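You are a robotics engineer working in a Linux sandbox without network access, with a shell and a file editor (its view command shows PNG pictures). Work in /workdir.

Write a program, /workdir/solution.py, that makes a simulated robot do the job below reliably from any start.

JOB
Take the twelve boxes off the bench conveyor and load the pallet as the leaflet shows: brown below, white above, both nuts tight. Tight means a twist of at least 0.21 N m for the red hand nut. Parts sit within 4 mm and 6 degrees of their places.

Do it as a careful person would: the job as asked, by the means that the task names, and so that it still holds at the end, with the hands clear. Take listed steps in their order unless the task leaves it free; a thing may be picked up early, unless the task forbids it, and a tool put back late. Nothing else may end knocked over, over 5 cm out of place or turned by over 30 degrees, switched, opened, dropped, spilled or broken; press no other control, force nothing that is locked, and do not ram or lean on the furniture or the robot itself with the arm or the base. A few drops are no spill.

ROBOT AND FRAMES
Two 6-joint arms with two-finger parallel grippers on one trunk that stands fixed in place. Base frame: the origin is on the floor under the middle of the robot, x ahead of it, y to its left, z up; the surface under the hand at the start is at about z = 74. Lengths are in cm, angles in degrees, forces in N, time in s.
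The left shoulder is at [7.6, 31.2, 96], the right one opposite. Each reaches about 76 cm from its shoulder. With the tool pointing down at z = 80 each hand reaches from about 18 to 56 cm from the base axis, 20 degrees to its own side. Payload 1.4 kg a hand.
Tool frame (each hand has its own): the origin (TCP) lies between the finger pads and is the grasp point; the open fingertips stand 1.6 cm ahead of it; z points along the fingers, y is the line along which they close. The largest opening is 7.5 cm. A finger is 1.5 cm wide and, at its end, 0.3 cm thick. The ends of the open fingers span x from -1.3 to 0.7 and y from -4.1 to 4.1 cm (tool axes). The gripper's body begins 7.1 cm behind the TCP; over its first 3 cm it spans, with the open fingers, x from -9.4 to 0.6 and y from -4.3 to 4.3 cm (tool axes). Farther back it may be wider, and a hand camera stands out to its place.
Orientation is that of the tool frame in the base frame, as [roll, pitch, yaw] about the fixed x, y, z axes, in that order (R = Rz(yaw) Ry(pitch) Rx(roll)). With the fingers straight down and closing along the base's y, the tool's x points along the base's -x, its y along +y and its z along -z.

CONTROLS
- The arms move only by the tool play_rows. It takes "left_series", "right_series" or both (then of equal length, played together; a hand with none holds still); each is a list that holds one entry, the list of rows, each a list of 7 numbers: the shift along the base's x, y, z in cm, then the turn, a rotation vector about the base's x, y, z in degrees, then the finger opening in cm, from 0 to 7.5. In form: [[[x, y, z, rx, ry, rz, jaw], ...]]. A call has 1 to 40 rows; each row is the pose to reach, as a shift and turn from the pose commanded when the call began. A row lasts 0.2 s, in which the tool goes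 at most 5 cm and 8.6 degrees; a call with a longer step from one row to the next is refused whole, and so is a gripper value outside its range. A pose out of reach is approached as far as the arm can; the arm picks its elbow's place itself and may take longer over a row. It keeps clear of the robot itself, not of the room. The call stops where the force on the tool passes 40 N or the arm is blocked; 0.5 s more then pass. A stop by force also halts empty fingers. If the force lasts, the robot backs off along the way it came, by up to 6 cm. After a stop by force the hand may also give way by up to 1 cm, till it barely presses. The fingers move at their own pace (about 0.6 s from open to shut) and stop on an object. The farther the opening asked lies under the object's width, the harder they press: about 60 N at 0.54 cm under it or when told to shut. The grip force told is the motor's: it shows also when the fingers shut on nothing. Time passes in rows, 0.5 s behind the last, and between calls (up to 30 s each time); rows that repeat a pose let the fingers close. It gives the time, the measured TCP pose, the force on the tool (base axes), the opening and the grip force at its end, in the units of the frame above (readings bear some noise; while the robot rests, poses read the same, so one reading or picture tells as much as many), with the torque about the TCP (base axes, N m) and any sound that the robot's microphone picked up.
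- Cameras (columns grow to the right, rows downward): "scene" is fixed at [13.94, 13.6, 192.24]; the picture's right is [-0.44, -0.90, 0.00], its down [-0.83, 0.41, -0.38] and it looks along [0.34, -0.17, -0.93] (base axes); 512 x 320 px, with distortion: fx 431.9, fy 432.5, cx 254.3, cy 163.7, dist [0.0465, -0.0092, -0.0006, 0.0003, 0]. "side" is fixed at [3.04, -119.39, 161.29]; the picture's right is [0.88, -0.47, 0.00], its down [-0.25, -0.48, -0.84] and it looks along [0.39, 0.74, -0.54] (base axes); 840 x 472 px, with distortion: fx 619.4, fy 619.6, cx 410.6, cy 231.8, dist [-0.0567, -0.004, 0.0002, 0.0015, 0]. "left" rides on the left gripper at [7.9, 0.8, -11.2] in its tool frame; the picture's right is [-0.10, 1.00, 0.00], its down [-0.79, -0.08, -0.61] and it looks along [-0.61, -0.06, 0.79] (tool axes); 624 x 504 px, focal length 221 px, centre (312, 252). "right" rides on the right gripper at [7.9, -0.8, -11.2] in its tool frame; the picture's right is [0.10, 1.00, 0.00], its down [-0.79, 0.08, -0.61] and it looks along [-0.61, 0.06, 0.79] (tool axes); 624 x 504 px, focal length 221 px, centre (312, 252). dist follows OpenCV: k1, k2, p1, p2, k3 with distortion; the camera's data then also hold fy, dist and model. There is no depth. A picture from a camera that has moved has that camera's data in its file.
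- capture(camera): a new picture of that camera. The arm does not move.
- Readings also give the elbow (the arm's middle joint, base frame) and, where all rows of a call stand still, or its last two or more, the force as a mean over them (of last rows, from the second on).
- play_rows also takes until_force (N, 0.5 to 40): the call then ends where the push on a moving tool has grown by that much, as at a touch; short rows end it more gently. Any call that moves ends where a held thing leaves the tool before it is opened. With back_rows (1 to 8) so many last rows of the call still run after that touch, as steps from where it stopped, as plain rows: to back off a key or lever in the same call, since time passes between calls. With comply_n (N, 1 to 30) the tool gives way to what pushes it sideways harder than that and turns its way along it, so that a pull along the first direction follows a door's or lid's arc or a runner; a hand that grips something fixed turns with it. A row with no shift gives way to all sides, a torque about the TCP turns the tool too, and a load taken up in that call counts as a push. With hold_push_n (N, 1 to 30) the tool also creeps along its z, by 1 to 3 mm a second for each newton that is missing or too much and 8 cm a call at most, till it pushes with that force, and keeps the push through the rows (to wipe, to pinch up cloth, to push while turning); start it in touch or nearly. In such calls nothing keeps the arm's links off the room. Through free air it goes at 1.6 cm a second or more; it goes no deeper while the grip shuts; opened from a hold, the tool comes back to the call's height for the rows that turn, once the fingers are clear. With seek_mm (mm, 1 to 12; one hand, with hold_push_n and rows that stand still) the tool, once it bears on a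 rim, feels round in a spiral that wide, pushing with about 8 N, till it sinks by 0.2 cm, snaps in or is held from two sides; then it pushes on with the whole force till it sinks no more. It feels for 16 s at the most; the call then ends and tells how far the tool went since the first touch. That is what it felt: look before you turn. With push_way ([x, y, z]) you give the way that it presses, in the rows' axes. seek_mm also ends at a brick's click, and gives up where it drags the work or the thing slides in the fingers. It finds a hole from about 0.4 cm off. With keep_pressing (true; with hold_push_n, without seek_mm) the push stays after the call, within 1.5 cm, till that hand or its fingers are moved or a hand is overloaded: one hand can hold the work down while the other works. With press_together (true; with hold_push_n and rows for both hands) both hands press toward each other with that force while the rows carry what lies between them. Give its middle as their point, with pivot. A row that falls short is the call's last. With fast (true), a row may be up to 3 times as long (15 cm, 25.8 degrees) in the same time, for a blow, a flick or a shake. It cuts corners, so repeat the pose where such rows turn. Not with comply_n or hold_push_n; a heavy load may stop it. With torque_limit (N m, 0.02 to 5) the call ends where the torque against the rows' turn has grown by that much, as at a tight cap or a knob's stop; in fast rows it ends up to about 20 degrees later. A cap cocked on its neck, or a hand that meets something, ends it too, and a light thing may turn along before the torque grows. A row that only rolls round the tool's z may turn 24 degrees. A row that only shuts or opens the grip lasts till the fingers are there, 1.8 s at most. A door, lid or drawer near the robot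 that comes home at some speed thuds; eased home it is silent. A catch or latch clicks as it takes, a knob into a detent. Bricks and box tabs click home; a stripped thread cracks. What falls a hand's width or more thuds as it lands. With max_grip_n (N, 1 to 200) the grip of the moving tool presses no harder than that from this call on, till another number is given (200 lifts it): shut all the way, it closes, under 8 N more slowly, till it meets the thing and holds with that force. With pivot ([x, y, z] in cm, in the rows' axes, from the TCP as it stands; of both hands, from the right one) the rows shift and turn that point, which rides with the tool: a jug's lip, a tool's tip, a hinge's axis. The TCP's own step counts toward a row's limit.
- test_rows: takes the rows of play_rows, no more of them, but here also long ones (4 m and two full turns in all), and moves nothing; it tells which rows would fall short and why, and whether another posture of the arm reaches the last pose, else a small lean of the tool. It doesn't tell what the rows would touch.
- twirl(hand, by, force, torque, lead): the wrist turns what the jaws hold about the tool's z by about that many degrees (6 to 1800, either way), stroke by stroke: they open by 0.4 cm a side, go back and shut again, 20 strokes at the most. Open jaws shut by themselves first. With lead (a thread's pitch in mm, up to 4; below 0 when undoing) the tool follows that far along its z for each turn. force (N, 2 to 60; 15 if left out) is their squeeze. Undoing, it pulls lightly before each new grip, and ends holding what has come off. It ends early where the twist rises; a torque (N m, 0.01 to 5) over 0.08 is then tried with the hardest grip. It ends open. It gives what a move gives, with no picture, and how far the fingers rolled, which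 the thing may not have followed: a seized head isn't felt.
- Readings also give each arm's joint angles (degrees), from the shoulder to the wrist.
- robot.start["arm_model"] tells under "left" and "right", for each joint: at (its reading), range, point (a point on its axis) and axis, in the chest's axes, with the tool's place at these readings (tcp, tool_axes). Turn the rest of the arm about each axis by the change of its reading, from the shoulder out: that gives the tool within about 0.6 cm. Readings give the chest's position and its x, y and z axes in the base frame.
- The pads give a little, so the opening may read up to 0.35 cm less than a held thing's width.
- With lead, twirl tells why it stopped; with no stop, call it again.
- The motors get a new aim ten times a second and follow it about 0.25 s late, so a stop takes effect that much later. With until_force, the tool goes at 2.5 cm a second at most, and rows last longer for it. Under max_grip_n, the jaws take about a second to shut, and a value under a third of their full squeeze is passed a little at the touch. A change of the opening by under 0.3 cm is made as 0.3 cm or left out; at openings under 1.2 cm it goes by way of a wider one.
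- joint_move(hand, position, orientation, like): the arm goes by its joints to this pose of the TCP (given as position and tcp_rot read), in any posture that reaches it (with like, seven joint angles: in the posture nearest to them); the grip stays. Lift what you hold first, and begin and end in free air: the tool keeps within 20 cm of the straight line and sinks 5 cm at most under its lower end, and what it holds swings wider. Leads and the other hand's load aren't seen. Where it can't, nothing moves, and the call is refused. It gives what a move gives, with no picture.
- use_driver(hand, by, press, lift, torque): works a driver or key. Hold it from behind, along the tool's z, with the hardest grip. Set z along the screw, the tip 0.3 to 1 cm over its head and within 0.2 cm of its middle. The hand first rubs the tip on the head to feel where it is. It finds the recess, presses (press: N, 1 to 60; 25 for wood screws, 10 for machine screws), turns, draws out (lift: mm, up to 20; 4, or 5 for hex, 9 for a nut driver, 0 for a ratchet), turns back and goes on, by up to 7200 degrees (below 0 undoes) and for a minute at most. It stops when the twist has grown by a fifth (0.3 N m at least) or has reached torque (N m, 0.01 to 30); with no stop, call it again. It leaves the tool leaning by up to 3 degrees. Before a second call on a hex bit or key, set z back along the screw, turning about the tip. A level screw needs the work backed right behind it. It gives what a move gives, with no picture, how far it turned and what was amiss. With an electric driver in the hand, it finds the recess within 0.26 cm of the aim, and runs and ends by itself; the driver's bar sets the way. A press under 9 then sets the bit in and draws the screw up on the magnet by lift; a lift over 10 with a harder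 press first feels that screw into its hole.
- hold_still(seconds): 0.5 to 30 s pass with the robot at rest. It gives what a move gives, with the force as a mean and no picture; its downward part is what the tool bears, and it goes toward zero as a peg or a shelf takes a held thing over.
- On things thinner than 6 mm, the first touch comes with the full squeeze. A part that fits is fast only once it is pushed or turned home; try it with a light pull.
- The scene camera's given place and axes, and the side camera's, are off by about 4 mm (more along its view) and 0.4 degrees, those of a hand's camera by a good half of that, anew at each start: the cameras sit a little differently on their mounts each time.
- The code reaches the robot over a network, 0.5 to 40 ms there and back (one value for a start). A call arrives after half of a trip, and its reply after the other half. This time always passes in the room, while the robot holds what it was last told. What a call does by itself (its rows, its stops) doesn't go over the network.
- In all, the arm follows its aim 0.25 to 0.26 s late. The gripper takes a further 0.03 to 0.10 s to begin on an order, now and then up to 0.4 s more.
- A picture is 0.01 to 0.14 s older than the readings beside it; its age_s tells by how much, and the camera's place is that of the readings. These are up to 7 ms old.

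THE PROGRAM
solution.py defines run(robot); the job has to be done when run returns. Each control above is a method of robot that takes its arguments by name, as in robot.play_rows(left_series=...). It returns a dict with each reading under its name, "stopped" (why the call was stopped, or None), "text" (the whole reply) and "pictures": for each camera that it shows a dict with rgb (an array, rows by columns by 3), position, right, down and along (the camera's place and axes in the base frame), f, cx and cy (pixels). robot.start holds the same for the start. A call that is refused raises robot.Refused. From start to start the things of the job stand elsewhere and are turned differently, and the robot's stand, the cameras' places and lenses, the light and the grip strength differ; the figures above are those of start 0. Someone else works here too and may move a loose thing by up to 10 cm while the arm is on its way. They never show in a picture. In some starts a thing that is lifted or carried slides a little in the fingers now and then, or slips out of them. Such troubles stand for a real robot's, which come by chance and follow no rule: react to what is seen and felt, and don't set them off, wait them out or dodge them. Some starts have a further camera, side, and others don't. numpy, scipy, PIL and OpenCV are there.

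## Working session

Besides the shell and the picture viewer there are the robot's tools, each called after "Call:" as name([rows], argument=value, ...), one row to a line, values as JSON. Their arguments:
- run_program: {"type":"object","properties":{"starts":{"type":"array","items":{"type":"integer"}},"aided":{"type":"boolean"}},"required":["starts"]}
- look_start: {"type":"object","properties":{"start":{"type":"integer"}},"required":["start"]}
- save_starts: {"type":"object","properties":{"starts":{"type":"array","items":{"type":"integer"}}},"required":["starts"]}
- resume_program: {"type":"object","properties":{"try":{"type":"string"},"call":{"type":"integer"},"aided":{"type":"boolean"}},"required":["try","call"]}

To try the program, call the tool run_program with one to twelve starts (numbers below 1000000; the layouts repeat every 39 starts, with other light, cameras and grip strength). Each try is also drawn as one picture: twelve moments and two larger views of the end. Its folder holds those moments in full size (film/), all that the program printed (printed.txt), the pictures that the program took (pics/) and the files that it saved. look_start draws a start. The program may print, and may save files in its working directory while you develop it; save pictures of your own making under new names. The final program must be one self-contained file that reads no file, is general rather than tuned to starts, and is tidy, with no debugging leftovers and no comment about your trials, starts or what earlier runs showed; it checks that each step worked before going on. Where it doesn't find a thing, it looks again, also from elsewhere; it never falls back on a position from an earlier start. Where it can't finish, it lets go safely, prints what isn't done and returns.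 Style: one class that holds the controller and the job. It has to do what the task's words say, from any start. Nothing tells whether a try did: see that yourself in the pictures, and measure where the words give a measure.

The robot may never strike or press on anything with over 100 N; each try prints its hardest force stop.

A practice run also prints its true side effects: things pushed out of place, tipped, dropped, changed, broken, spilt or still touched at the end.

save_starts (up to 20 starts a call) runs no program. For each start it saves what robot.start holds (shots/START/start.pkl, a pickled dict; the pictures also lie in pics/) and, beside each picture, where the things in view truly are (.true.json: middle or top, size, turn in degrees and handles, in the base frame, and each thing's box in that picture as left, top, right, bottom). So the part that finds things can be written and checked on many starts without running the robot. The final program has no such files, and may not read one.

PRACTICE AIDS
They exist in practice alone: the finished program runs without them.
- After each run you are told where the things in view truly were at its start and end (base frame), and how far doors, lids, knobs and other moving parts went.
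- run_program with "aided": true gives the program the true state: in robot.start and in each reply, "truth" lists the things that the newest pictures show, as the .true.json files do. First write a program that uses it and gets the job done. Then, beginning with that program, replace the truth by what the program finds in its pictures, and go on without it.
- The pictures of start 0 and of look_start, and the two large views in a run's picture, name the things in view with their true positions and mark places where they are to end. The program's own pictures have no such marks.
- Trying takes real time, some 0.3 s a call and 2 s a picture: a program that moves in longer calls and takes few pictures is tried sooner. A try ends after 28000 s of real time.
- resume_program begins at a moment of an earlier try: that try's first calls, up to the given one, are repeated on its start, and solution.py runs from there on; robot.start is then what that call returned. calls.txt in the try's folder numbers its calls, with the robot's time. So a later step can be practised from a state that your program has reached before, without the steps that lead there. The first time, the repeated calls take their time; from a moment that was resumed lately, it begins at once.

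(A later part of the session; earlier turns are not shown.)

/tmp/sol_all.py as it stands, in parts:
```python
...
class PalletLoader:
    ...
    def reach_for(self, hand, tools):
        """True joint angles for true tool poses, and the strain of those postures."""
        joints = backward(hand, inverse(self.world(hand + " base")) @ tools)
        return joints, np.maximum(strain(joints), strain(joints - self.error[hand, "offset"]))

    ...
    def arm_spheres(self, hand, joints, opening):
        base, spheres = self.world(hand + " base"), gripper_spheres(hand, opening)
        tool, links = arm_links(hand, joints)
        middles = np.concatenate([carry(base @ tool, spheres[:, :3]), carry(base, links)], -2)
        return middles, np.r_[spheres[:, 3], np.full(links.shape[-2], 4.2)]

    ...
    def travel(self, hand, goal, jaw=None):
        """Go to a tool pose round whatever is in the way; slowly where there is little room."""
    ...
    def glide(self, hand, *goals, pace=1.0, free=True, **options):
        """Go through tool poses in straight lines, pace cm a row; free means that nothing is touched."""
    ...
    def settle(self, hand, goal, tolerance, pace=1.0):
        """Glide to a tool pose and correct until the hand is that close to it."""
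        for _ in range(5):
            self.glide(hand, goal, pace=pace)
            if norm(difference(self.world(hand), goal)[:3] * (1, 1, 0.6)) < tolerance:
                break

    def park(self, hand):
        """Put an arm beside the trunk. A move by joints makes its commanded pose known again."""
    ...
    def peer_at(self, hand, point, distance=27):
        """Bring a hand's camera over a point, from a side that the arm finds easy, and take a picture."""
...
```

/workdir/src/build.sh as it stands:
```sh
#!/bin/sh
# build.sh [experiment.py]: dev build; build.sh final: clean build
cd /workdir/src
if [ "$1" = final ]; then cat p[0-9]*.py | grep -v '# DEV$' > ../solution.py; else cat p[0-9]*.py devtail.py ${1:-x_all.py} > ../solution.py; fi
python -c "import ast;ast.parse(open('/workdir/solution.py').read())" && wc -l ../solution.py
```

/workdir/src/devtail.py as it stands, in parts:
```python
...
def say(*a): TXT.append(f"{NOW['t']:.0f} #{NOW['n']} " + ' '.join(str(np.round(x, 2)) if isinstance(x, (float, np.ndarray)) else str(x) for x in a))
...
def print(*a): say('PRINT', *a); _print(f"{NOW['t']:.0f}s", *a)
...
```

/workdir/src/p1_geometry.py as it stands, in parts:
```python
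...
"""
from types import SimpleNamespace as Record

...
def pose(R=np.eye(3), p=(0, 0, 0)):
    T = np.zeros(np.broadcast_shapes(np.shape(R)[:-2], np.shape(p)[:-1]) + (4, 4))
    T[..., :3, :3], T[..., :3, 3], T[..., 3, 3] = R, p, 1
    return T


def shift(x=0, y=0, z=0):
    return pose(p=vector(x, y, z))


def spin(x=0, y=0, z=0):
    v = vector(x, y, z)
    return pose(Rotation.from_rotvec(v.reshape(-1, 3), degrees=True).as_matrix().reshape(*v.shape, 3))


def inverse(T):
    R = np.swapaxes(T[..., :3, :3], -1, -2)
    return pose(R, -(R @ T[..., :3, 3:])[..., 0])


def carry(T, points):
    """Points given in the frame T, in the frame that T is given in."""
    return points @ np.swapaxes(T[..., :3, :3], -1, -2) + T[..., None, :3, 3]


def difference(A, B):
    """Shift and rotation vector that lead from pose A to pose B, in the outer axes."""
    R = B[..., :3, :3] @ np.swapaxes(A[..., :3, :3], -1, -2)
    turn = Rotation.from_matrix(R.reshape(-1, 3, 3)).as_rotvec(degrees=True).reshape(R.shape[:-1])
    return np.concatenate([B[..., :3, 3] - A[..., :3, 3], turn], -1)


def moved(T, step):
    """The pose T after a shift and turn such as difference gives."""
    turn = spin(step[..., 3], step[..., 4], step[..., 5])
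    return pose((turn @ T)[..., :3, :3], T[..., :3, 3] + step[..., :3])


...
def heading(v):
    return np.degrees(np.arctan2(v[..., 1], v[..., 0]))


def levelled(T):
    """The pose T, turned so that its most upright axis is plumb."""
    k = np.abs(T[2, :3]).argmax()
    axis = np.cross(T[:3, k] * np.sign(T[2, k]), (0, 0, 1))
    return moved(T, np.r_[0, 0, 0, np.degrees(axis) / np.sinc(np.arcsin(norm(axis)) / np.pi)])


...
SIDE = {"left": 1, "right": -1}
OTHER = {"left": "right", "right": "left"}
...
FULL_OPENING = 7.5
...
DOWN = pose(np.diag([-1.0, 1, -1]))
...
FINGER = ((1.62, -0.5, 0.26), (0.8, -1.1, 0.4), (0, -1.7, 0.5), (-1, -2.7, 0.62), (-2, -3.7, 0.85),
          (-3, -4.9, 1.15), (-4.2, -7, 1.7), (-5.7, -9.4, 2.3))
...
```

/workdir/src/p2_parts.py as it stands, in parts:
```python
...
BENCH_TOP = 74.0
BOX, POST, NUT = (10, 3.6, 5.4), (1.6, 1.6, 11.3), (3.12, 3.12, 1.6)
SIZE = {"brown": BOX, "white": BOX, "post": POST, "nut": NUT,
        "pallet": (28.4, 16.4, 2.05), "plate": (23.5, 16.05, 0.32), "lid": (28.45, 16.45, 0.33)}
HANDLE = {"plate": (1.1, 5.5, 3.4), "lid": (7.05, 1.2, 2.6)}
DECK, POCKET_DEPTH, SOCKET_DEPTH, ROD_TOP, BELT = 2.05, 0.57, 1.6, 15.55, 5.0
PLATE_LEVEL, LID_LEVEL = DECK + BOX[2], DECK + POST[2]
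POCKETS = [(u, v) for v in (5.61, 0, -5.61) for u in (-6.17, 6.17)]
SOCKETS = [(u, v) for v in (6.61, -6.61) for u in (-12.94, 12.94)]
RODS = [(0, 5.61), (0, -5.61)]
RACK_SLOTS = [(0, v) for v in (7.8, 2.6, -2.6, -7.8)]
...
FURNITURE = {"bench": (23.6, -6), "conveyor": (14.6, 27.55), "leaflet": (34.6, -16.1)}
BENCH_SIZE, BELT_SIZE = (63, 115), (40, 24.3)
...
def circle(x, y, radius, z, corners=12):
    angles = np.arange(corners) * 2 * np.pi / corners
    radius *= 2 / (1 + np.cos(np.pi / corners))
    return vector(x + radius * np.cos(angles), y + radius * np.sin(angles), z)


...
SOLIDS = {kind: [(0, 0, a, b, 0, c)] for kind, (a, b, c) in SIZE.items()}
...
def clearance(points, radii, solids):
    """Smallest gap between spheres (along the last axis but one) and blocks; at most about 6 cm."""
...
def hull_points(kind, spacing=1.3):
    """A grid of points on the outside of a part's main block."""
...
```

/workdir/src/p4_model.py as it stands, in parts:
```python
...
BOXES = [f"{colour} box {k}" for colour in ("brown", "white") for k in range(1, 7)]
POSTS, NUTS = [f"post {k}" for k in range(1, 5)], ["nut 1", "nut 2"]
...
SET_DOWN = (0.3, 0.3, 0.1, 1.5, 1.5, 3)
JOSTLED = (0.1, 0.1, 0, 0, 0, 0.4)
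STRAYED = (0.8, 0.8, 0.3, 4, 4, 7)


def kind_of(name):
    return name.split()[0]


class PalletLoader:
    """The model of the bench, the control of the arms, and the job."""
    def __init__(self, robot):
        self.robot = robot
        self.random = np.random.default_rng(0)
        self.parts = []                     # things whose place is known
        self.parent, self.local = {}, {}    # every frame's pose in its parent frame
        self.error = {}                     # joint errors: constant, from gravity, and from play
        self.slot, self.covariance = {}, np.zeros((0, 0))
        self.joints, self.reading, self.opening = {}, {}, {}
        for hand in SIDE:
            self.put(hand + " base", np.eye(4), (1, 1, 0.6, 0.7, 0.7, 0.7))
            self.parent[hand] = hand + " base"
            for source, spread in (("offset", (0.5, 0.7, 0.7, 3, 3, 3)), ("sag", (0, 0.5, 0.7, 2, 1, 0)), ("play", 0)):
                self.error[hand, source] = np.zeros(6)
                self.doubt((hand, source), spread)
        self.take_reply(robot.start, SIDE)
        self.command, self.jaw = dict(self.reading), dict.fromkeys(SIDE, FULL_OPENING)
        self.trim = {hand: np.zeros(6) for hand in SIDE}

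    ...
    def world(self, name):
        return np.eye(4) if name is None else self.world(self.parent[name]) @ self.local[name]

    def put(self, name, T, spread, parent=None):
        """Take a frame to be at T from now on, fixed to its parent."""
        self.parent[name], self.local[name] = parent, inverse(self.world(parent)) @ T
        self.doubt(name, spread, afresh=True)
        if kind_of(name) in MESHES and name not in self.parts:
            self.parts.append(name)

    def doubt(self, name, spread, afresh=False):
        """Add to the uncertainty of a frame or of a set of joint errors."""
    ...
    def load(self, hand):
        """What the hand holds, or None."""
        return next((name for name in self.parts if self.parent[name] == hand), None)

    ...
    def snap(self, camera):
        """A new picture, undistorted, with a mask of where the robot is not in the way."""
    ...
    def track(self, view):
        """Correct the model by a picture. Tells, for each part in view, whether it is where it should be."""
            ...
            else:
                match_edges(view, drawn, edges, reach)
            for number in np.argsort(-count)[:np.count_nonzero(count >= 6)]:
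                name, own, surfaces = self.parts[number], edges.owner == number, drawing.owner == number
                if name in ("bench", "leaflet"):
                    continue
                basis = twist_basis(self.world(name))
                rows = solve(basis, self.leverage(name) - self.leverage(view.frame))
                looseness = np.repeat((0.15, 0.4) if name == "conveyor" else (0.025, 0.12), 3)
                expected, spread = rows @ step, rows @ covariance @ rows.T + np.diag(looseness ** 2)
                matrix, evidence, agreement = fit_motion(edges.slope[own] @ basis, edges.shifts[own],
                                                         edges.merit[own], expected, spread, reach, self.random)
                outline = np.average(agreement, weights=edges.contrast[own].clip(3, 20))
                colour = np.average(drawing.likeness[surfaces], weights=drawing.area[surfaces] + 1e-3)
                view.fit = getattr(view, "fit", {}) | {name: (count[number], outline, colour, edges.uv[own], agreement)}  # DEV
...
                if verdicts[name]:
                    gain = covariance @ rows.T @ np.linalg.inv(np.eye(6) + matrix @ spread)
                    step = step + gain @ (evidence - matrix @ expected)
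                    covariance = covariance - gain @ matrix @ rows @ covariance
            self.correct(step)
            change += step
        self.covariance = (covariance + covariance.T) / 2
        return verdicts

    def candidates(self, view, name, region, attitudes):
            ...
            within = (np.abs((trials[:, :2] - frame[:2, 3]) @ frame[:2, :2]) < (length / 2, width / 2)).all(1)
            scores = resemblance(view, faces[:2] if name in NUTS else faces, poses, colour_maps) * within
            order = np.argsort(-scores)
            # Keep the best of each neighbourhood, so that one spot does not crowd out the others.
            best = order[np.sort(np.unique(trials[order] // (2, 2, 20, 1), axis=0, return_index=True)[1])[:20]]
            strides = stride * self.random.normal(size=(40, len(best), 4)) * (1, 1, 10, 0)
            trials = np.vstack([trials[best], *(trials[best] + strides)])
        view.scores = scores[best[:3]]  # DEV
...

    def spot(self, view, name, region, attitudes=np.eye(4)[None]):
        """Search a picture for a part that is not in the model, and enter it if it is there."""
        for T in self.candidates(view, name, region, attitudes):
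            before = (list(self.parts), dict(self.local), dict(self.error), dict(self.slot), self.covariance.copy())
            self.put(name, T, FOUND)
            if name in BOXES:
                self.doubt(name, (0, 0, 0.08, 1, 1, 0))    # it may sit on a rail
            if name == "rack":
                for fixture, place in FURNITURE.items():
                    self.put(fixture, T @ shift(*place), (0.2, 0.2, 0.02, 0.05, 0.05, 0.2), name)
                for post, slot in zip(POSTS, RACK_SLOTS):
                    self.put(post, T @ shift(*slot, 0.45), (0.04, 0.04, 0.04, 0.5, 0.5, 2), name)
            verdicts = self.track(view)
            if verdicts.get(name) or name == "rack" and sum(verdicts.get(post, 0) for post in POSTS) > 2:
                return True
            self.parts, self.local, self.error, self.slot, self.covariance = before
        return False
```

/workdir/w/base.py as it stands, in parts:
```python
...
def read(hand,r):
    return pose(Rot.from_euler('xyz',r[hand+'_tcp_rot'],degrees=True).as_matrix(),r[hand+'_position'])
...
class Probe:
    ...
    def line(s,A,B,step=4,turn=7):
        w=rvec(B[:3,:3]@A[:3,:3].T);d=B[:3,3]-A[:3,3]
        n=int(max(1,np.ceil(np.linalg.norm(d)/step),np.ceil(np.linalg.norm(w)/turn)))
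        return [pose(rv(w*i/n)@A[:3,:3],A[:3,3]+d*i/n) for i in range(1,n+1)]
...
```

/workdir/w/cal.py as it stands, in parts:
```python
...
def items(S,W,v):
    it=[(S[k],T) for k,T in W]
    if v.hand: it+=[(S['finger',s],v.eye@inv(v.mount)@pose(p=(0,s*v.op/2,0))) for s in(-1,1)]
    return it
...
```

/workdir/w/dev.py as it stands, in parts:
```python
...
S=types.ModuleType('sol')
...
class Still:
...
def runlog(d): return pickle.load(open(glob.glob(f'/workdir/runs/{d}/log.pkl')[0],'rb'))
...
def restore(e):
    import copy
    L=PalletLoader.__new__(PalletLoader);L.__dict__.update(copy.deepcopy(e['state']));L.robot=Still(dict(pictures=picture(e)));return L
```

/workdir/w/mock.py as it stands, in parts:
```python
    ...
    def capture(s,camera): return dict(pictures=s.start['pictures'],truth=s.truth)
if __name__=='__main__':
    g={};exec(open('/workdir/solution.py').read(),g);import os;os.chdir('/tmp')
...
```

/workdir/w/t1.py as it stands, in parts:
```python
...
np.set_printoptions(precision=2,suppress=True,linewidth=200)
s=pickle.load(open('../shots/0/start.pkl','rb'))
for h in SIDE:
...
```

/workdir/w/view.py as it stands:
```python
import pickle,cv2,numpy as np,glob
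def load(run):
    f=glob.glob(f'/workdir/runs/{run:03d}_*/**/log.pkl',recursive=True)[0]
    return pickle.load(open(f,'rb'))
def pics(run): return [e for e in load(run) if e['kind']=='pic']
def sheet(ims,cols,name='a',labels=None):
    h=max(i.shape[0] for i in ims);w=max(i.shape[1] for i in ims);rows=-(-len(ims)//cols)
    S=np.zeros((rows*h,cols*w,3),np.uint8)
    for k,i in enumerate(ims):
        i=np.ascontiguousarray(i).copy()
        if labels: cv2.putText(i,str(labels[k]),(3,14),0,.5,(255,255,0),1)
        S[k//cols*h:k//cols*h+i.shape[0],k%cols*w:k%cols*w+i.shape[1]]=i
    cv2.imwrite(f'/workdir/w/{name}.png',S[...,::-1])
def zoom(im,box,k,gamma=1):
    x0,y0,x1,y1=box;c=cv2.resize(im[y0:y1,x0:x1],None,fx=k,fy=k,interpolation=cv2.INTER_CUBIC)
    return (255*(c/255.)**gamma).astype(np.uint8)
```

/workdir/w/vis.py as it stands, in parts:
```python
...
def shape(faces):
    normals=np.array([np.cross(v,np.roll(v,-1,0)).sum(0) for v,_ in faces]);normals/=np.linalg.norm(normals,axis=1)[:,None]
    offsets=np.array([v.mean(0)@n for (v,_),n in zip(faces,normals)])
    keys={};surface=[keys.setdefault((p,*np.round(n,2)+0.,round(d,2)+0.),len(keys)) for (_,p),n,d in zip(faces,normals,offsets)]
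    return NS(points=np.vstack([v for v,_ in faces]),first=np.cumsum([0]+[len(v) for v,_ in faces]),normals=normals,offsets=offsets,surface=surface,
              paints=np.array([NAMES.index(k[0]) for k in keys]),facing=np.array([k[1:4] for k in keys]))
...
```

```bash
cd /workdir/w; cat > t5.py <<'E'
from dev import *
ims=[]
for d in (14,20,34,36,42):
    log=runlog(f'010_start{d}');e=[e for e in log if e['kind']=='pic'][0];L=restore(e);v=L.snap('scene');L.spot(v,'rack',(shift(40,0),70,120))
    r=v.rgb[...,0]-1.7*v.rgb[...,1]+.7*v.rgb[...,2];r=cv2.GaussianBlur(r,(0,0),2.5)
    for k in range(2):
        x,y=cv2.minMaxLoc(r)[3];cv2.circle(r,(x,y),8,0,-1);ims.append(zoom(v.rgb.clip(0,255).astype(np.uint8),(x-12,y-12,x+12,y+12),7));print(d,v.rgb[y,x+2],v.rgb[y+3,x])
    for n in NUTS: print(L.spot(v,n,(L.world('bench'),*BENCH_SIZE)),v.scores,v.fit.get(n,[])[:3])
sheet(ims,10)
E
python t5.py
```

```text
14 [203.51 150.32 120.92] [123.43  63.1   55.66]
14 [212.94 160.53 142.03] [163.94  97.43  95.01]
True [0.5 0.5 0.5] (np.int64(12), np.float32(0.45541736), np.float64(0.7735420267885019))
False [0.44 0.44 0.44] (np.int64(12), np.float32(0.30731913), np.float64(0.7461252081372878))
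20 [170.54  52.2   52.07] [146.86  43.9   44.81]
20 [131.46  97.28  70.24] [172.91  48.64  49.65]
True [0.87 0.87 0.87] (np.int64(25), np.float32(0.72488624), np.float64(0.9796760250592167))
False [0.19 0.19 0.19] []
34 [191.93 107.99  86.84] [172.41  83.87  77.19]
34 [229.88 163.55 127.58] [181.09 112.18  91.13]
True [0.59 0.58 0.58] (np.int64(10), np.float32(0.5112084), np.float64(0.8227241578460659))
False [0.43 0.43 0.43] (np.int64(11), np.float32(0.18309064), np.float64(0.6982727203216563))
36 [101.23  63.74  23.42] [177.15  87.76  86.84]
36 [178.96 121.02  96.6 ] [121.11  60.97  59.52]
True [0.71 0.71 0.71] (np.int64(23), np.float32(0.6897749), np.float64(0.8864998145392696))
True [0.46 0.46 0.46] (np.int64(13), np.float32(0.41079608), np.float64(0.7073904475792494))
42 [188.39  87.83  73.77] [177.63  77.12  67.45]
42 [250.83 155.31 123.3 ] [202.39  95.33  89.58]
True [0.81 0.8  0.8 ] (np.int64(12), np.float32(0.7543701), np.float64(0.9333590482099542))
True [0.71 0.71 0.71] (np.int64(10), np.float32(0.5977455), np.float64(0.8601140173449339))
```

View /workdir/w/a.png

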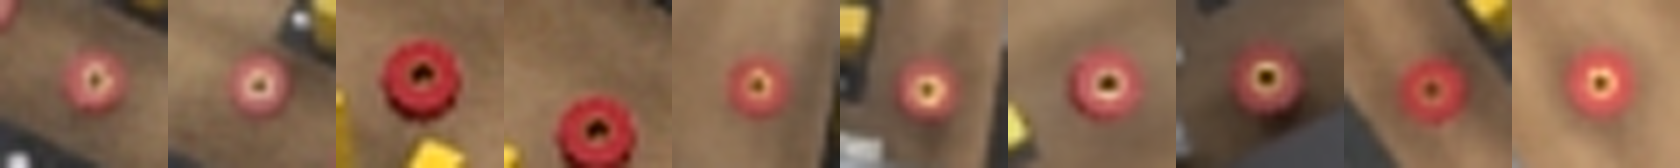

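```bash
cd /workdir/src && python - <<'E'
s=open('p4_model.py').read()
s=s.replace('''                verdicts[name] = outline > (0.4 if reach == 3 and name != "conveyor" else 0.22) and colour > 0.35
                if verdicts[name]:
''','''                fits = outline > (0.4 if reach == 3 and name != "conveyor" else 0.22) and colour > 0.35
                if fits or count[number] >= 25 or colour <= 0.35:
                    verdicts[name] = bool(fits)
                if fits:
''')
s=s.replace('''        return [poses[k] for k in best[:3] if scores[k] > 0.33]''','''        apart = norm((trials[:len(best), None] - trials[:len(best)]) * (1, 1, 0, 3), axis=2) > 2
        return [poses[k] for n, k in enumerate(best) if scores[k] > 0.33 and apart[n, :n].all()][:3]''')
s=s.replace('''            verdicts = self.track(view)
            if verdicts.get(name) or name == "rack" and sum(verdicts.get(post, 0) for post in POSTS) > 2:
''','''            if self.track(view).get(name, name in NUTS):    # from afar a nut shows too few edges to judge by
''')
s=s.replace('''def kind_of(name):
    return name.split()[0]
''','''PINCH = 0.8    # the fingers' ends hold a part about this far ahead of the TCP
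TILTS = np.arange(-56, 33, 8)    # of the tool about its closing line; below 0 the camera is underneath
GRIP_FORCE = {"brown": 30, "white": 30, "post": 40, "nut": 40, "plate": 200, "lid": 200, "pallet": 200}
CUBE_TURNS = pose(Rotation.create_group("O").as_matrix().round())


def kind_of(name):
    return name.split()[0]


def backed(tools, distance):
    """Tool poses drawn upward without a step along the closing line."""
    up = (0, 0, 1) - tools[..., :3, 1] * tools[..., 2, 1, None]
    return pose(p=distance * up / norm(up, axis=-1, keepdims=True)) @ tools


def pitched(tools, angle):
    """Tool poses leant along the closing line, about the fingertips."""
    tips = tools @ shift(z=FINGER[0][0])
    turn = angle * np.cross(tools[..., :3, 1], (0, 0, 1))
    return moved(tips, np.concatenate([0 * turn, turn], -1)) @ shift(z=-FINGER[0][0])


def symmetries(kind):
    """The turns after which a part fills the same place."""
    turns = spin(z=np.arange(0, 360, {"post": 90, "nut": 15}.get(kind, 180)))
    if kind in ("post", "nut"):
        return np.vstack([turns, shift(z=SIZE[kind][2]) @ spin(x=180) @ turns])
    return turns
''').replace("STRAYED = (0.8, 0.8, 0.3, 4, 4, 7)\n\n\n","IN_GRIP = (0.25, 0.06, 0.25, 0.6, 2.5, 0.6)\nSLID = (0.4, 0.02, 0.4, 0.3, 5, 0.5)\nSTRAYED = (0.8, 0.8, 0.3, 4, 4, 7)\n\n")
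open('p4_model.py','w').write(s)
E
cat > p6_plan.py <<'E'
    # ---- planning grips

    def grips(self, name):
        """Ways to grip a part as it lies: tool poses in its frame, with their widths and costs."""
        kind, T, options = kind_of(name), self.world(name), {}
        size = np.array(HANDLE.get(kind, SIZE[kind]))
        floor = SOLIDS[kind][0][5] if kind in HANDLE else 0
        upright = (T @ CUBE_TURNS)[:, 2, 2]
        for frame in CUBE_TURNS[upright > upright.max() - 1e-6]:
            length, width, height = size @ np.abs(frame[:3, :3])
            if width > (2 if kind in HANDLE else 6):
                continue
            for yaw, along, tilt, depth in product(range(0, 90, 15 if kind == "nut" else 90),
                                                   (0, -1.2, 1.2, -2.4, 2.4, -3.5, 3.5), TILTS, (0.9, 1.7)):
                lowest = floor + 0.3 + 0.82 * np.cos(np.radians(tilt)) + 0.78 * abs(np.sin(np.radians(tilt)))
                level = max(height - depth, lowest)
                if abs(along) <= max(0, length / 2 - 1.5):
                    cost = (tilt / 25) ** 2 + (along / (0.8 if kind in HANDLE else 1.8)) ** 2 + 3 * (1.7 - depth)
                    options[frame.tobytes(), yaw, along, tilt, level] = (
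                        frame, yaw, along, level - height / 2, tilt, width, cost)
        frame, yaw, along, level, tilt, width, cost = map(np.array, zip(*options.values()))
        pinch = shift(z=size[2] / 2) @ frame @ spin(z=yaw) @ shift(along, 0, level)
        return Record(tools=pinch @ spin(y=tilt) @ DOWN @ shift(z=-PINCH), width=width, cost=cost)

    def stances(self, hand, tools, raised, width, solids):
        """Cost of working at each tool pose, coming from the raised one, and the best opening there."""
        joints, effort = self.reach_for(hand, np.stack([tools, raised]))
        cost, opening = np.full(len(tools), np.inf), np.zeros(len(tools))
        for size, slack in product(np.unique(width), (0.6, 1.3, 2.2)):
            k = np.flatnonzero(np.isfinite(effort.sum(0)) & (width == size))
            if len(k) and size + slack <= FULL_OPENING:
                gap = clearance(*self.arm_spheres(hand, joints[:, k], size + slack), solids).min(0)
                total = effort[:, k].mean(0) + 12 * np.exp(-gap / 0.3) + 8 * np.exp(-slack / 0.6)
                better = (total < cost[k]) & (gap > 0)
                cost[k[better]], opening[k[better]] = total[better], size + slack
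        return cost, opening

    def pick_costs(self, hand, name, grips, T, without=()):
        """For each grip: the cost of taking the part from the pose T, and the best pitch and opening.

        A pitched tool reaches farther; the part rights itself between the fingers as they close.
        """
        kind, rows = kind_of(name), []
        solids = self.solids([name, *without], [(kind, T)] if kind in HANDLE else [])
        for pitch in (0, -7, 7, -14, 14, -20, 20, -26, 26, -32, 32)[:11 if name in BOXES or kind in HANDLE else 3]:
            raise_by = 1.6 * abs(np.radians(pitch)) * (kind in HANDLE)
            tools = shift(z=raise_by) @ pitched(T @ grips.tools, pitch)
            width = grips.width + abs(np.radians(pitch)) * (2.5 if kind in HANDLE else 3.7)
            cost, opening = self.stances(hand, tools, backed(tools, HOVER), width, solids)
            rows.append((cost + (pitch / 7) ** 2 + 2 * (pitch != 0), opening, inverse(T) @ tools))
        cost, opening, approach = map(np.array, zip(*rows))
        best = cost.argmin(0), np.arange(cost.shape[1])
        return cost[best] + grips.cost, approach[best], opening[best]

    def place_costs(self, hand, name, grips, seat):
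        """For each grip: the cost of putting the part in a seat, and the best turn of it and opening."""
        turns, extra = symmetries(kind_of(name)), 0
        if name in BOXES:    # it may go in leaning a little, lower edge first
            lean = np.repeat((0, -4, 4, -8, 8, -12, 12), len(turns))
            turns = shift(z=np.radians(np.abs(lean)) * BOX[1] / 2) @ spin(x=lean) @ np.tile(turns, (7, 1, 1))
            extra = (np.abs(lean) + (lean / 3) ** 2)[:, None]
        tools = (self.world(seat.parent) @ seat.local @ turns[:, None] @ grips.tools).reshape(-1, 4, 4)
        cost, opening = self.stances(hand, tools, shift(z=seat.entry + 1.5) @ tools,
                                     np.tile(grips.width, len(turns)), self.solids([name]))
        cost = cost.reshape(len(turns), -1) + extra
        best = cost.argmin(0), np.arange(cost.shape[1])
        return cost[best], turns[best[0]], opening.reshape(cost.shape)[best]

    def best_move(self, name, seat, T=None, without=()):
        """The easiest way for one hand to take a part (from the pose T, if given) to a seat."""
        grips, moves = self.grips(name), []
        for hand in SIDE:
            cost, approach, opening = self.pick_costs(hand, name, grips, self.world(name) if T is None else T, without)
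            k = np.flatnonzero(np.isfinite(cost))
            if seat and len(k):
                cost[k] += self.place_costs(hand, name, Record(tools=grips.tools[k], width=grips.width[k]), seat)[0]
            k = cost.argmin()
            moves.append(Record(cost=cost[k], hand=hand, name=name, seat=seat, grip=grips.tools[k],
                                width=grips.width[k], approach=approach[k], opening=opening[k]))
        return min(moves, key=lambda move: move.cost)

    def free_spots(self, name, keep_clear=()):
        """Poses on the bench or the belt where a part could be set down as it is turned now."""
        kind, attitude = kind_of(name), pose(levelled(self.world(name))[:3, :3])
        hull = hull_points(kind)
        attitude = spin(z=-heading(attitude[:3, int(abs(attitude[2, 0]) > 0.5)])) @ attitude
        points = carry(attitude, hull)
        attitude = shift(*-points.mean(0)[:2], -points[:, 2].min()) @ attitude
        x, y, yaw = self.random.uniform(-0.5, 0.5, (3, 4000)) * np.c_[[*BENCH_SIZE, 360]]
        lanes = shift(*np.meshgrid(np.arange(-16.5, 10, 1.5), (-6.1, 6.1)), BELT).reshape(-1, 4, 4) @ spin(z=90)
        spots = np.vstack([self.world("bench") @ shift(x, y) @ spin(z=yaw), self.world("conveyor") @ lanes]) @ attitude
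        points = carry(spots, hull)
        on_bench = (np.abs(carry(inverse(self.world("bench")), points)[..., :2]) < np.array(BENCH_SIZE) / 2 - 1.5)
        spots, points = spots[on_bench.all((1, 2))], points[on_bench.all((1, 2))]
        free = clearance(points + (0, 0, 1.2), 0, self.solids([name])) > 0.8
        return spots[free & (clearance(points, 0, self.solids([name, "bench", "conveyor"], keep_clear)) > 1.5)]

    def move_aside(self, name, seat=None, keep_clear=()):
        """The easiest move of a part to a free spot, from which it can go on to the seat."""
        grips, spots = self.grips(name), self.free_spots(name, keep_clear)
        coming, going = [], []
        for hand in SIDE:
            effort = self.reach_for(hand, shift(z=HOVER) @ spots[:, None] @ grips.tools)[1]
            coming.append((effort + self.pick_costs(hand, name, grips, self.world(name))[0]).min(1))
            going.append((effort + grips.cost + (self.place_costs(hand, name, grips, seat)[0] if seat else 0)).min(1))
        bound, best = np.min(coming, 0) + np.min(going, 0), Record(cost=np.inf)
        for _ in range(10):
            k = bound.argmin()
            if bound[k] + 2 >= best.cost:
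                break
            move = self.best_move(name, Record(parent=None, local=spots[k], entry=0))
            if move.cost < best.cost:
                move.cost += self.best_move(name, seat, spots[k]).cost
                best = min(best, move, key=lambda option: option.cost)
            bound[norm(spots[:, :3, 3] - spots[k, :3, 3], axis=1) < 1.4] = np.inf
        return best

    def next_move(self, names, seat):
        """What to do next to get one of these parts into a seat: go there, go halfway, or make room."""
        def cheapest(moves):
            return min(moves, key=lambda move: move.cost)

        best = cheapest([self.best_move(name, seat) for name in names])
        if best.cost < DETOUR + 10:
            return best
        pick = cheapest([self.best_move(name, None) for name in names])
        if pick.cost + DETOUR < best.cost:
            relay = self.move_aside(pick.name, seat)
            relay.cost += DETOUR
            best = cheapest([best, relay])
        loose = [other for other in self.parts if other in BOXES + POSTS + NUTS and self.parent[other] is None]
        for name, other in product(names, loose):
            T = self.world(name)
            if other != name and pick.cost > DETOUR and norm(self.world(other)[:3, 3] - T[:3, 3]) < 14:
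                if self.best_move(name, None, without=[other]).cost + DETOUR / 2 < pick.cost:
                    around = [(kind_of(name), shift(x) @ T) for x in (-9, -6, -3, 0)]
                    clearing = self.move_aside(other, keep_clear=around)
                    if np.isfinite(clearing.cost):
                        return clearing
        if np.isinf(best.cost):
            raise RuntimeError(f"no arm can bring {names[0]} to its place")
        return best

E
cat > p7_hands.py <<'E'
    # ---- finding things

    def sought(self, name):
        """The region in which a part is searched for."""
        if name == "rack":
            return shift(40), 70, 140
        if name in BOXES and name not in self.local:
            return self.world("conveyor"), *BELT_SIZE
        return self.world("bench"), *BENCH_SIZE

    def find(self, names):
        """Find parts in the scene picture, or else with the hands' cameras from several places."""
        for hand in SIDE:
            self.park(hand)
        view = self.snap("scene")
        for name in names:
            if not self.spot(view, name, self.sought(name)):
                print("not in the scene picture:", name)

    def calibrate(self, hand, points):
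        """Learn an arm's errors from pictures of the parts around some points."""
        for point in points:
            for _ in range(4):
                view = self.peer_at(hand, point)
                before = dict(self.local), dict(self.error), self.covariance.copy()
                verdicts = list(self.track(view).values())
                if sum(verdicts) > max(1, 0.7 * len(verdicts)):
                    break
                self.local, self.error, self.covariance = before

    def confirm(self, hand, *names):
        """Look with a hand's camera, and make sure that these parts are where the model has them."""
        view = self.snap(hand)
        verdicts = self.track(view)
        for _ in range(2):
            missing = [name for name in names if verdicts.get(name) is False]
            say('  look', {n: np.round(view.fit[n][:3], 2).tolist() for n in names if n in getattr(view, 'fit', {})}, 'bad', [n for n in verdicts if not verdicts[n]])  # DEV
            if not missing:
                return verdicts
            for name in missing:
                self.doubt(name, SLID if self.parent[name] == hand else STRAYED)
            verdicts = self.track(view)
        if any(verdicts.get(name) is False for name in names):
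            raise RuntimeError(f"{missing[0]} is not where it was")
        return verdicts

    # ---- picking and placing

    def close_on(self, hand, name, width):
        """Shut the fingers, and make sure that they have met something."""
        self.glide(hand, self.world(hand), jaw=0, hold=2, free=False, max_grip_n=GRIP_FORCE[kind_of(name)])
        say('  closed', self.opening[hand])  # DEV
        if self.opening[hand] < width - 0.6:
            raise RuntimeError(f"the fingers missed {name}")

    def let_go(self, hand, opening):
        """Ease off, open the fingers and draw them clear."""
        self.glide(hand, self.world(hand), free=False)
        self.trim[hand] = self.trim[hand].clip(-0.3, 0.3)
        self.glide(hand, self.world(hand), jaw=opening, hold=1, free=False)
        name = self.load(hand)
        if name:
            self.put(name, self.world(name), SET_DOWN)
        self.glide(hand, backed(self.world(hand), HOVER), pace=1.2, hold=1)

    def pick(self, move):
        hand, name = move.hand, move.name
        self.park(OTHER[hand])
        for _ in range(3):
            above = backed(self.world(name) @ move.approach, HOVER)
            self.travel(hand, above, move.opening)
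            self.doubt(name, JOSTLED)
            self.confirm(hand, name)
            target = self.world(name) @ move.approach
            if norm(difference(above, backed(target, HOVER)) * (1, 1, 1, 0.15, 0.15, 0.15)) < 1:
                break
        self.glide(hand, backed(target, HOVER - 0.5), target)
        say('  at grip', difference(target, self.world(hand)))  # DEV
        if norm(difference(target, self.world(hand))[:3]) > 0.3:
            self.glide(hand, target)
        self.close_on(hand, name, move.width)
        as_it_stood = inverse(self.world(hand)) @ self.world(name)
        # Closing squares the part with the fingers and centres it between them.
        miss = difference(np.eye(4), inverse(target) @ self.world(hand)) * (1, 0, 1, 0, 1, 0)
        self.put(name, self.world(hand) @ inverse(move.grip @ moved(np.eye(4), miss)), IN_GRIP, hand)
        self.glide(hand, backed(target, HOVER), hold=1)
        if self.opening[hand] > move.width + 0.3:
            self.put(name, self.world(hand) @ as_it_stood, STRAYED, hand)
        was = self.local[name]  # DEV
        self.confirm(hand, name)
        say('  lifted', self.opening[hand], 'in hand', difference(was, self.local[name]), 'trim', self.trim[hand])  # DEV

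    def place(self, hand, name, seat):
        held = Record(tools=inverse(self.local[name])[None], width=np.array([self.opening[hand]]))
        (cost,), (turn,), (opening,) = self.place_costs(hand, name, held, seat)
        if np.isinf(cost):
            raise RuntimeError(f"{name} cannot be placed as it is held")
        say('  place', cost, difference(np.eye(4), turn), opening)  # DEV

        def aim(height, x=0, y=0):
            return shift(x, y, height) @ self.world(seat.parent) @ seat.local @ turn @ inverse(self.local[name])

        def offset():
            return difference(self.world(seat.parent) @ seat.local @ turn, self.world(name))

        self.travel(hand, aim(seat.entry + 1.5))
        for attempt in range(12):
            self.doubt(name, np.array(SLID) / 2)
            was = self.local[name]  # DEV
            self.confirm(hand, name, *filter(None, [seat.parent]))
            say('  hover', offset(), 'slid', difference(was, self.local[name]))  # DEV
            if seat.entry:
                self.settle(hand, aim(seat.entry + 0.6), 0.25 if name in BOXES else 0.15)
                say('  settled', offset())  # DEV
            self.glide(hand, aim(seat.entry - 1), pace=0.5, free=False)
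            say('  down', offset())  # DEV
            if offset()[2] > max(0.15, seat.entry - 0.4) and seat.entry:
                angles = np.arange(14) + self.random.uniform(0, 7)
                radii = np.r_[np.linspace(0.15, 0.5, 13), 0]
                self.glide(hand, *aim(seat.entry - 1, radii * np.cos(angles), radii * np.sin(angles)), free=False)
                say('  wiggled', offset())  # DEV
            if offset()[2] < max(0.15, seat.entry - 0.4) or not seat.entry:
                break
            self.glide(hand, aim(seat.entry + 0.8), hold=1)
            self.doubt(seat.parent, JOSTLED)
        else:
            raise RuntimeError(f"{name} does not go in")
        if seat.entry > 1:
            self.glide(hand, aim(-1), free=False)
            say('  home', offset())  # DEV
        self.let_go(hand, opening)
        if seat.parent:
            self.doubt(seat.parent, JOSTLED)
        self.put(name, self.world(seat.parent) @ seat.local @ pose(levelled(turn)[:3, :3], (0, 0, turn[2, 3] * (turn[2, 2] < 0))), SET_DOWN, seat.parent)
        self.confirm(hand, name)

    def sits(self, name, seat):
        """Whether a part is seen to be in a seat."""
        places = self.world(seat.parent) @ seat.local @ symmetries(kind_of(name))
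        off = difference(places, self.world(name))
        off = off[norm(off[:, 3:], axis=1).argmin()]
        say('  sits', name, off) if norm(off[:3]) < 3 else None  # DEV
        return norm(off[:2]) < 0.33 and abs(off[2]) < 0.22 and norm(off[3:5 if name in NUTS else 6]) < 4.5

    def fill(self, seat, names):
        """Bring one of these parts into a seat on the pallet."""
        for _ in range(6):
            move = self.next_move([name for name in names if name not in self.done], seat)
            say('MOVE', move.hand, move.name, self.world(move.name)[:2, 3], '->', move.seat.parent, move.seat.local[:2, 3], 'cost', move.cost, 'grip', move.grip[:3, 3], move.grip[:3, 2], 'pitch', norm(difference(move.grip, move.approach)[3:]), 'open', move.opening)  # DEV
            self.pick(move)
            self.place(move.hand, move.name, move.seat)
            if self.sits(move.name, seat):
                self.done[move.name] = seat
                return
        raise RuntimeError(f"{kind_of(names[0])} does not get into its place")

E
cat > p9_job.py <<'E'
    # ---- the job

    def survey(self):
        """Find everything on the bench, and calibrate the arms on it."""
        self.put("bench", shift(50, 0, BENCH_TOP + ROD_TOP + 1), 0.1)    # until then, stay above all of it
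        for hand in SIDE:
            self.park(hand)
        self.parts.remove("bench")
        self.find(["rack", "pallet", "plate", "lid"] + NUTS + BOXES)
        self.calibrate("left", carry(self.world("conveyor"), np.array([(0, -6, 8), (-8, -12, 8)])))
        self.calibrate("right", carry(self.world("rack"), np.array([(10, -18, 3), (10, 0, 5)])))

    def seats(self):
        """The steps of the leaflet in order: seats on the pallet, each with the parts that fit it."""
        def seat(place, height, entry):
            return Record(parent="pallet", local=shift(*place, height), entry=entry)

        T = self.world("pallet")
        pockets, sockets, rods = (sorted(places, key=lambda p: -(T[:2, :2] @ p) @ (1, 0.1))
                                  for places in (POCKETS, SOCKETS, RODS))
        return ([(seat(p, DECK, POCKET_DEPTH), BOXES[:6]) for p in pockets]
                + [(seat((0, 0), PLATE_LEVEL, ROD_TOP - PLATE_LEVEL), ["plate"])]
                + [(seat(p, PLATE_LEVEL + SIZE["plate"][2], POCKET_DEPTH), BOXES[6:]) for p in pockets]
                + [(seat(p, DECK, SOCKET_DEPTH), POSTS) for p in sockets]
                + [(seat((0, 0), LID_LEVEL, ROD_TOP - LID_LEVEL), ["lid"])]
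                + [(seat(p, LID_LEVEL + SIZE["lid"][2], ROD_TOP - LID_LEVEL - SIZE["lid"][2]), NUTS) for p in rods])
E
sed -i 's/^from types import/from itertools import product\nfrom types import/' p1_geometry.py
sed -i 's/^PINCH = /HOVER = 3.6    # how far above a grip the hand stops to look\nDETOUR = 12    # the cost of an extra move, in the units of strain\nPINCH = /; s/^        self.joints, self.reading, self.opening = {}, {}, {}/&\n        self.done = {}                      # parts on the pallet, with their seats/' p4_model.py
cat > ../w/t6.py <<'E'
from dev import *
S.say=lambda *a:0
def base(x0=37.3,y0=16):
    L=PalletLoader(Still(pickle.load(open('../shots/0/start.pkl','rb'))));T=shift(x0+1.7,y0-21.5,74);L.put('rack',T,.1)
    for f,p in FURNITURE.items(): L.put(f,T@shift(*p),.1,'rack')
    for n,p in zip(POSTS,RACK_SLOTS): L.put(n,T@shift(*p,.45),.1,'rack')
    return L
if __name__=='__main__':
  for x,y,yaw in [(45,-6,0),(48,-6,0),(51,-6,0),(51,-6,-12),(51,-10,0),(51,-10,-12),(51,-10,12),(54,-10,0),(48,-15,0),(51,-15,0),(54,-15,0),(51,-20,0),(51,-25,0),(54,-25,0),(57,-20,0)]:
    L=base(min(37.3,x-13),y+25);L.put('pallet',shift(x,y,74)@spin(z=yaw-90),.1);out=[];t=time.time()
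    for seat,names in L.seats():
        n=[a for a in names if a not in L.done][0];L.put(n,shift(0,90,74),.1);g=L.grips(n)
        if n in NUTS: g=Record(tools=g.tools[:12],width=g.width[:12],cost=g.cost[:12])
        c=[(L.place_costs(h,n,g,seat)[0]+g.cost).min() for h in SIDE];out.append(('L' if c[0]<c[1] else 'R')+'%.0f'%min(c))
        L.put(n,L.world('pallet')@seat.local,.1,'pallet');L.done[n]=seat
    print(x,y,yaw,*out[:6],'|',out[6],'|',*out[7:13],'|',*out[13:17],'|',*out[17:],round(time.time()-t,1))
E
cd ../w; python t6.py
```

```text
45 -6 0 L2 R1 R3 R3 R6 R4 | R1 | L2 R1 L3 R2 L2 R2 | L2 R1 R3 R1 | R1 R5 R4 4.0
48 -6 0 L2 R1 R3 R3 R6 R3 | R1 | L3 R1 L3 R3 L3 R2 | L3 R2 L3 R1 | R2 R5 R4 4.2
51 -6 0 L4 R1 R4 R3 R3 R3 | R2 | L4 R2 L4 R3 L3 R2 | L5 R13 L3 R1 | R2 R6 R4 3.4
51 -6 -12 R12 R2 R4 R4 R3 R8 | R2 | R4 R2 R4 R3 R3 R2 | L15 R2 L1 R2 | R2 R6 R4 3.1
51 -10 0 L5 R1 R3 R3 R3 R3 | R1 | R5 R2 R4 R3 R3 R2 | L6 R13 L3 R1 | R2 R6 R4 3.7
51 -10 -12 R8 R1 R3 R4 R3 R6 | R1 | R3 R1 R4 R3 R3 R2 | L15 R2 L2 R2 | R2 R5 R4 3.0
51 -10 12 R7 L3 R2 R3 R2 R9 | R1 | L10 L3 R3 R3 R2 R3 | R13 L3 R1 R2 | R2 R6 R4 3.9
54 -10 0 R19 R7 R4 R3 R3 R3 | R2 | R14 R9 R6 R3 R3 R2 | L16 R13 L3 R1 | R2 R6 R4 2.8
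48 -15 0 R2 R1 R2 R2 R6 R3 | R1 | R2 R1 R3 R2 R2 R2 | L5 R2 R1 R1 | R1 R4 R4 4.6
51 -15 0 R8 R1 R3 R2 R3 R2 | R1 | R3 R2 R3 R3 R2 R2 | R15 R13 R2 R1 | R1 R5 R4 3.8
54 -15 0 R16 R7 R3 R3 R2 R2 | R1 | R13 R15 R4 R3 R3 R2 | R16 R13 L3 R1 | R2 R6 R4 3.0
51 -20 0 R3 R1 R2 R2 R3 R2 | R1 | R2 R4 R3 R2 R2 R2 | R14 R13 R1 R1 | R1 R5 R4 4.2
51 -25 0 R2 R1 R2 R2 R3 R2 | R1 | R2 R7 R3 R2 R2 R2 | R13 R13 R1 R1 | R1 R5 R4 4.4
54 -25 0 R9 R7 R3 R2 R2 R2 | R1 | R14 R16 R3 R3 R2 R2 | R14 R13 R1 R1 | R6 R5 R4 3.4
57 -20 0 R26 R29 R4 R3 R2 R2 | R2 | R31 R30 R7 R8 R3 R2 | R16 R14 R4 R1 | Rinf R6 R4 2.4
```

```bash
cd /workdir && ls && ls src w && cat build.sh && wc -l src/*.py && cat src/p1_geometry.py src/p2_parts.py
```

```text
pics
runs
shots
solution.py
src
start0
w
src:
build.sh
devtail.py
p1_geometry.py
p2_parts.py
p3_vision.py
p4_model.py
p5_move.py
p6_plan.py
p7_hands.py
p9_job.py
x1.py

w:
a.png
b.png
base.py
c.png
cal.py
cal0.pkl
cal1.pkl
cal2.pkl
cal2.py
cal3.py
dev.py
e1.py
e2.py
e3.py
e4.py
err.py
fr.py
kin0.py
mock.py
t1.py
t2.py
t3.py
t4.py
t5.py
t6.py
view.py
vis.pycat: build.sh: No such file or directory
```

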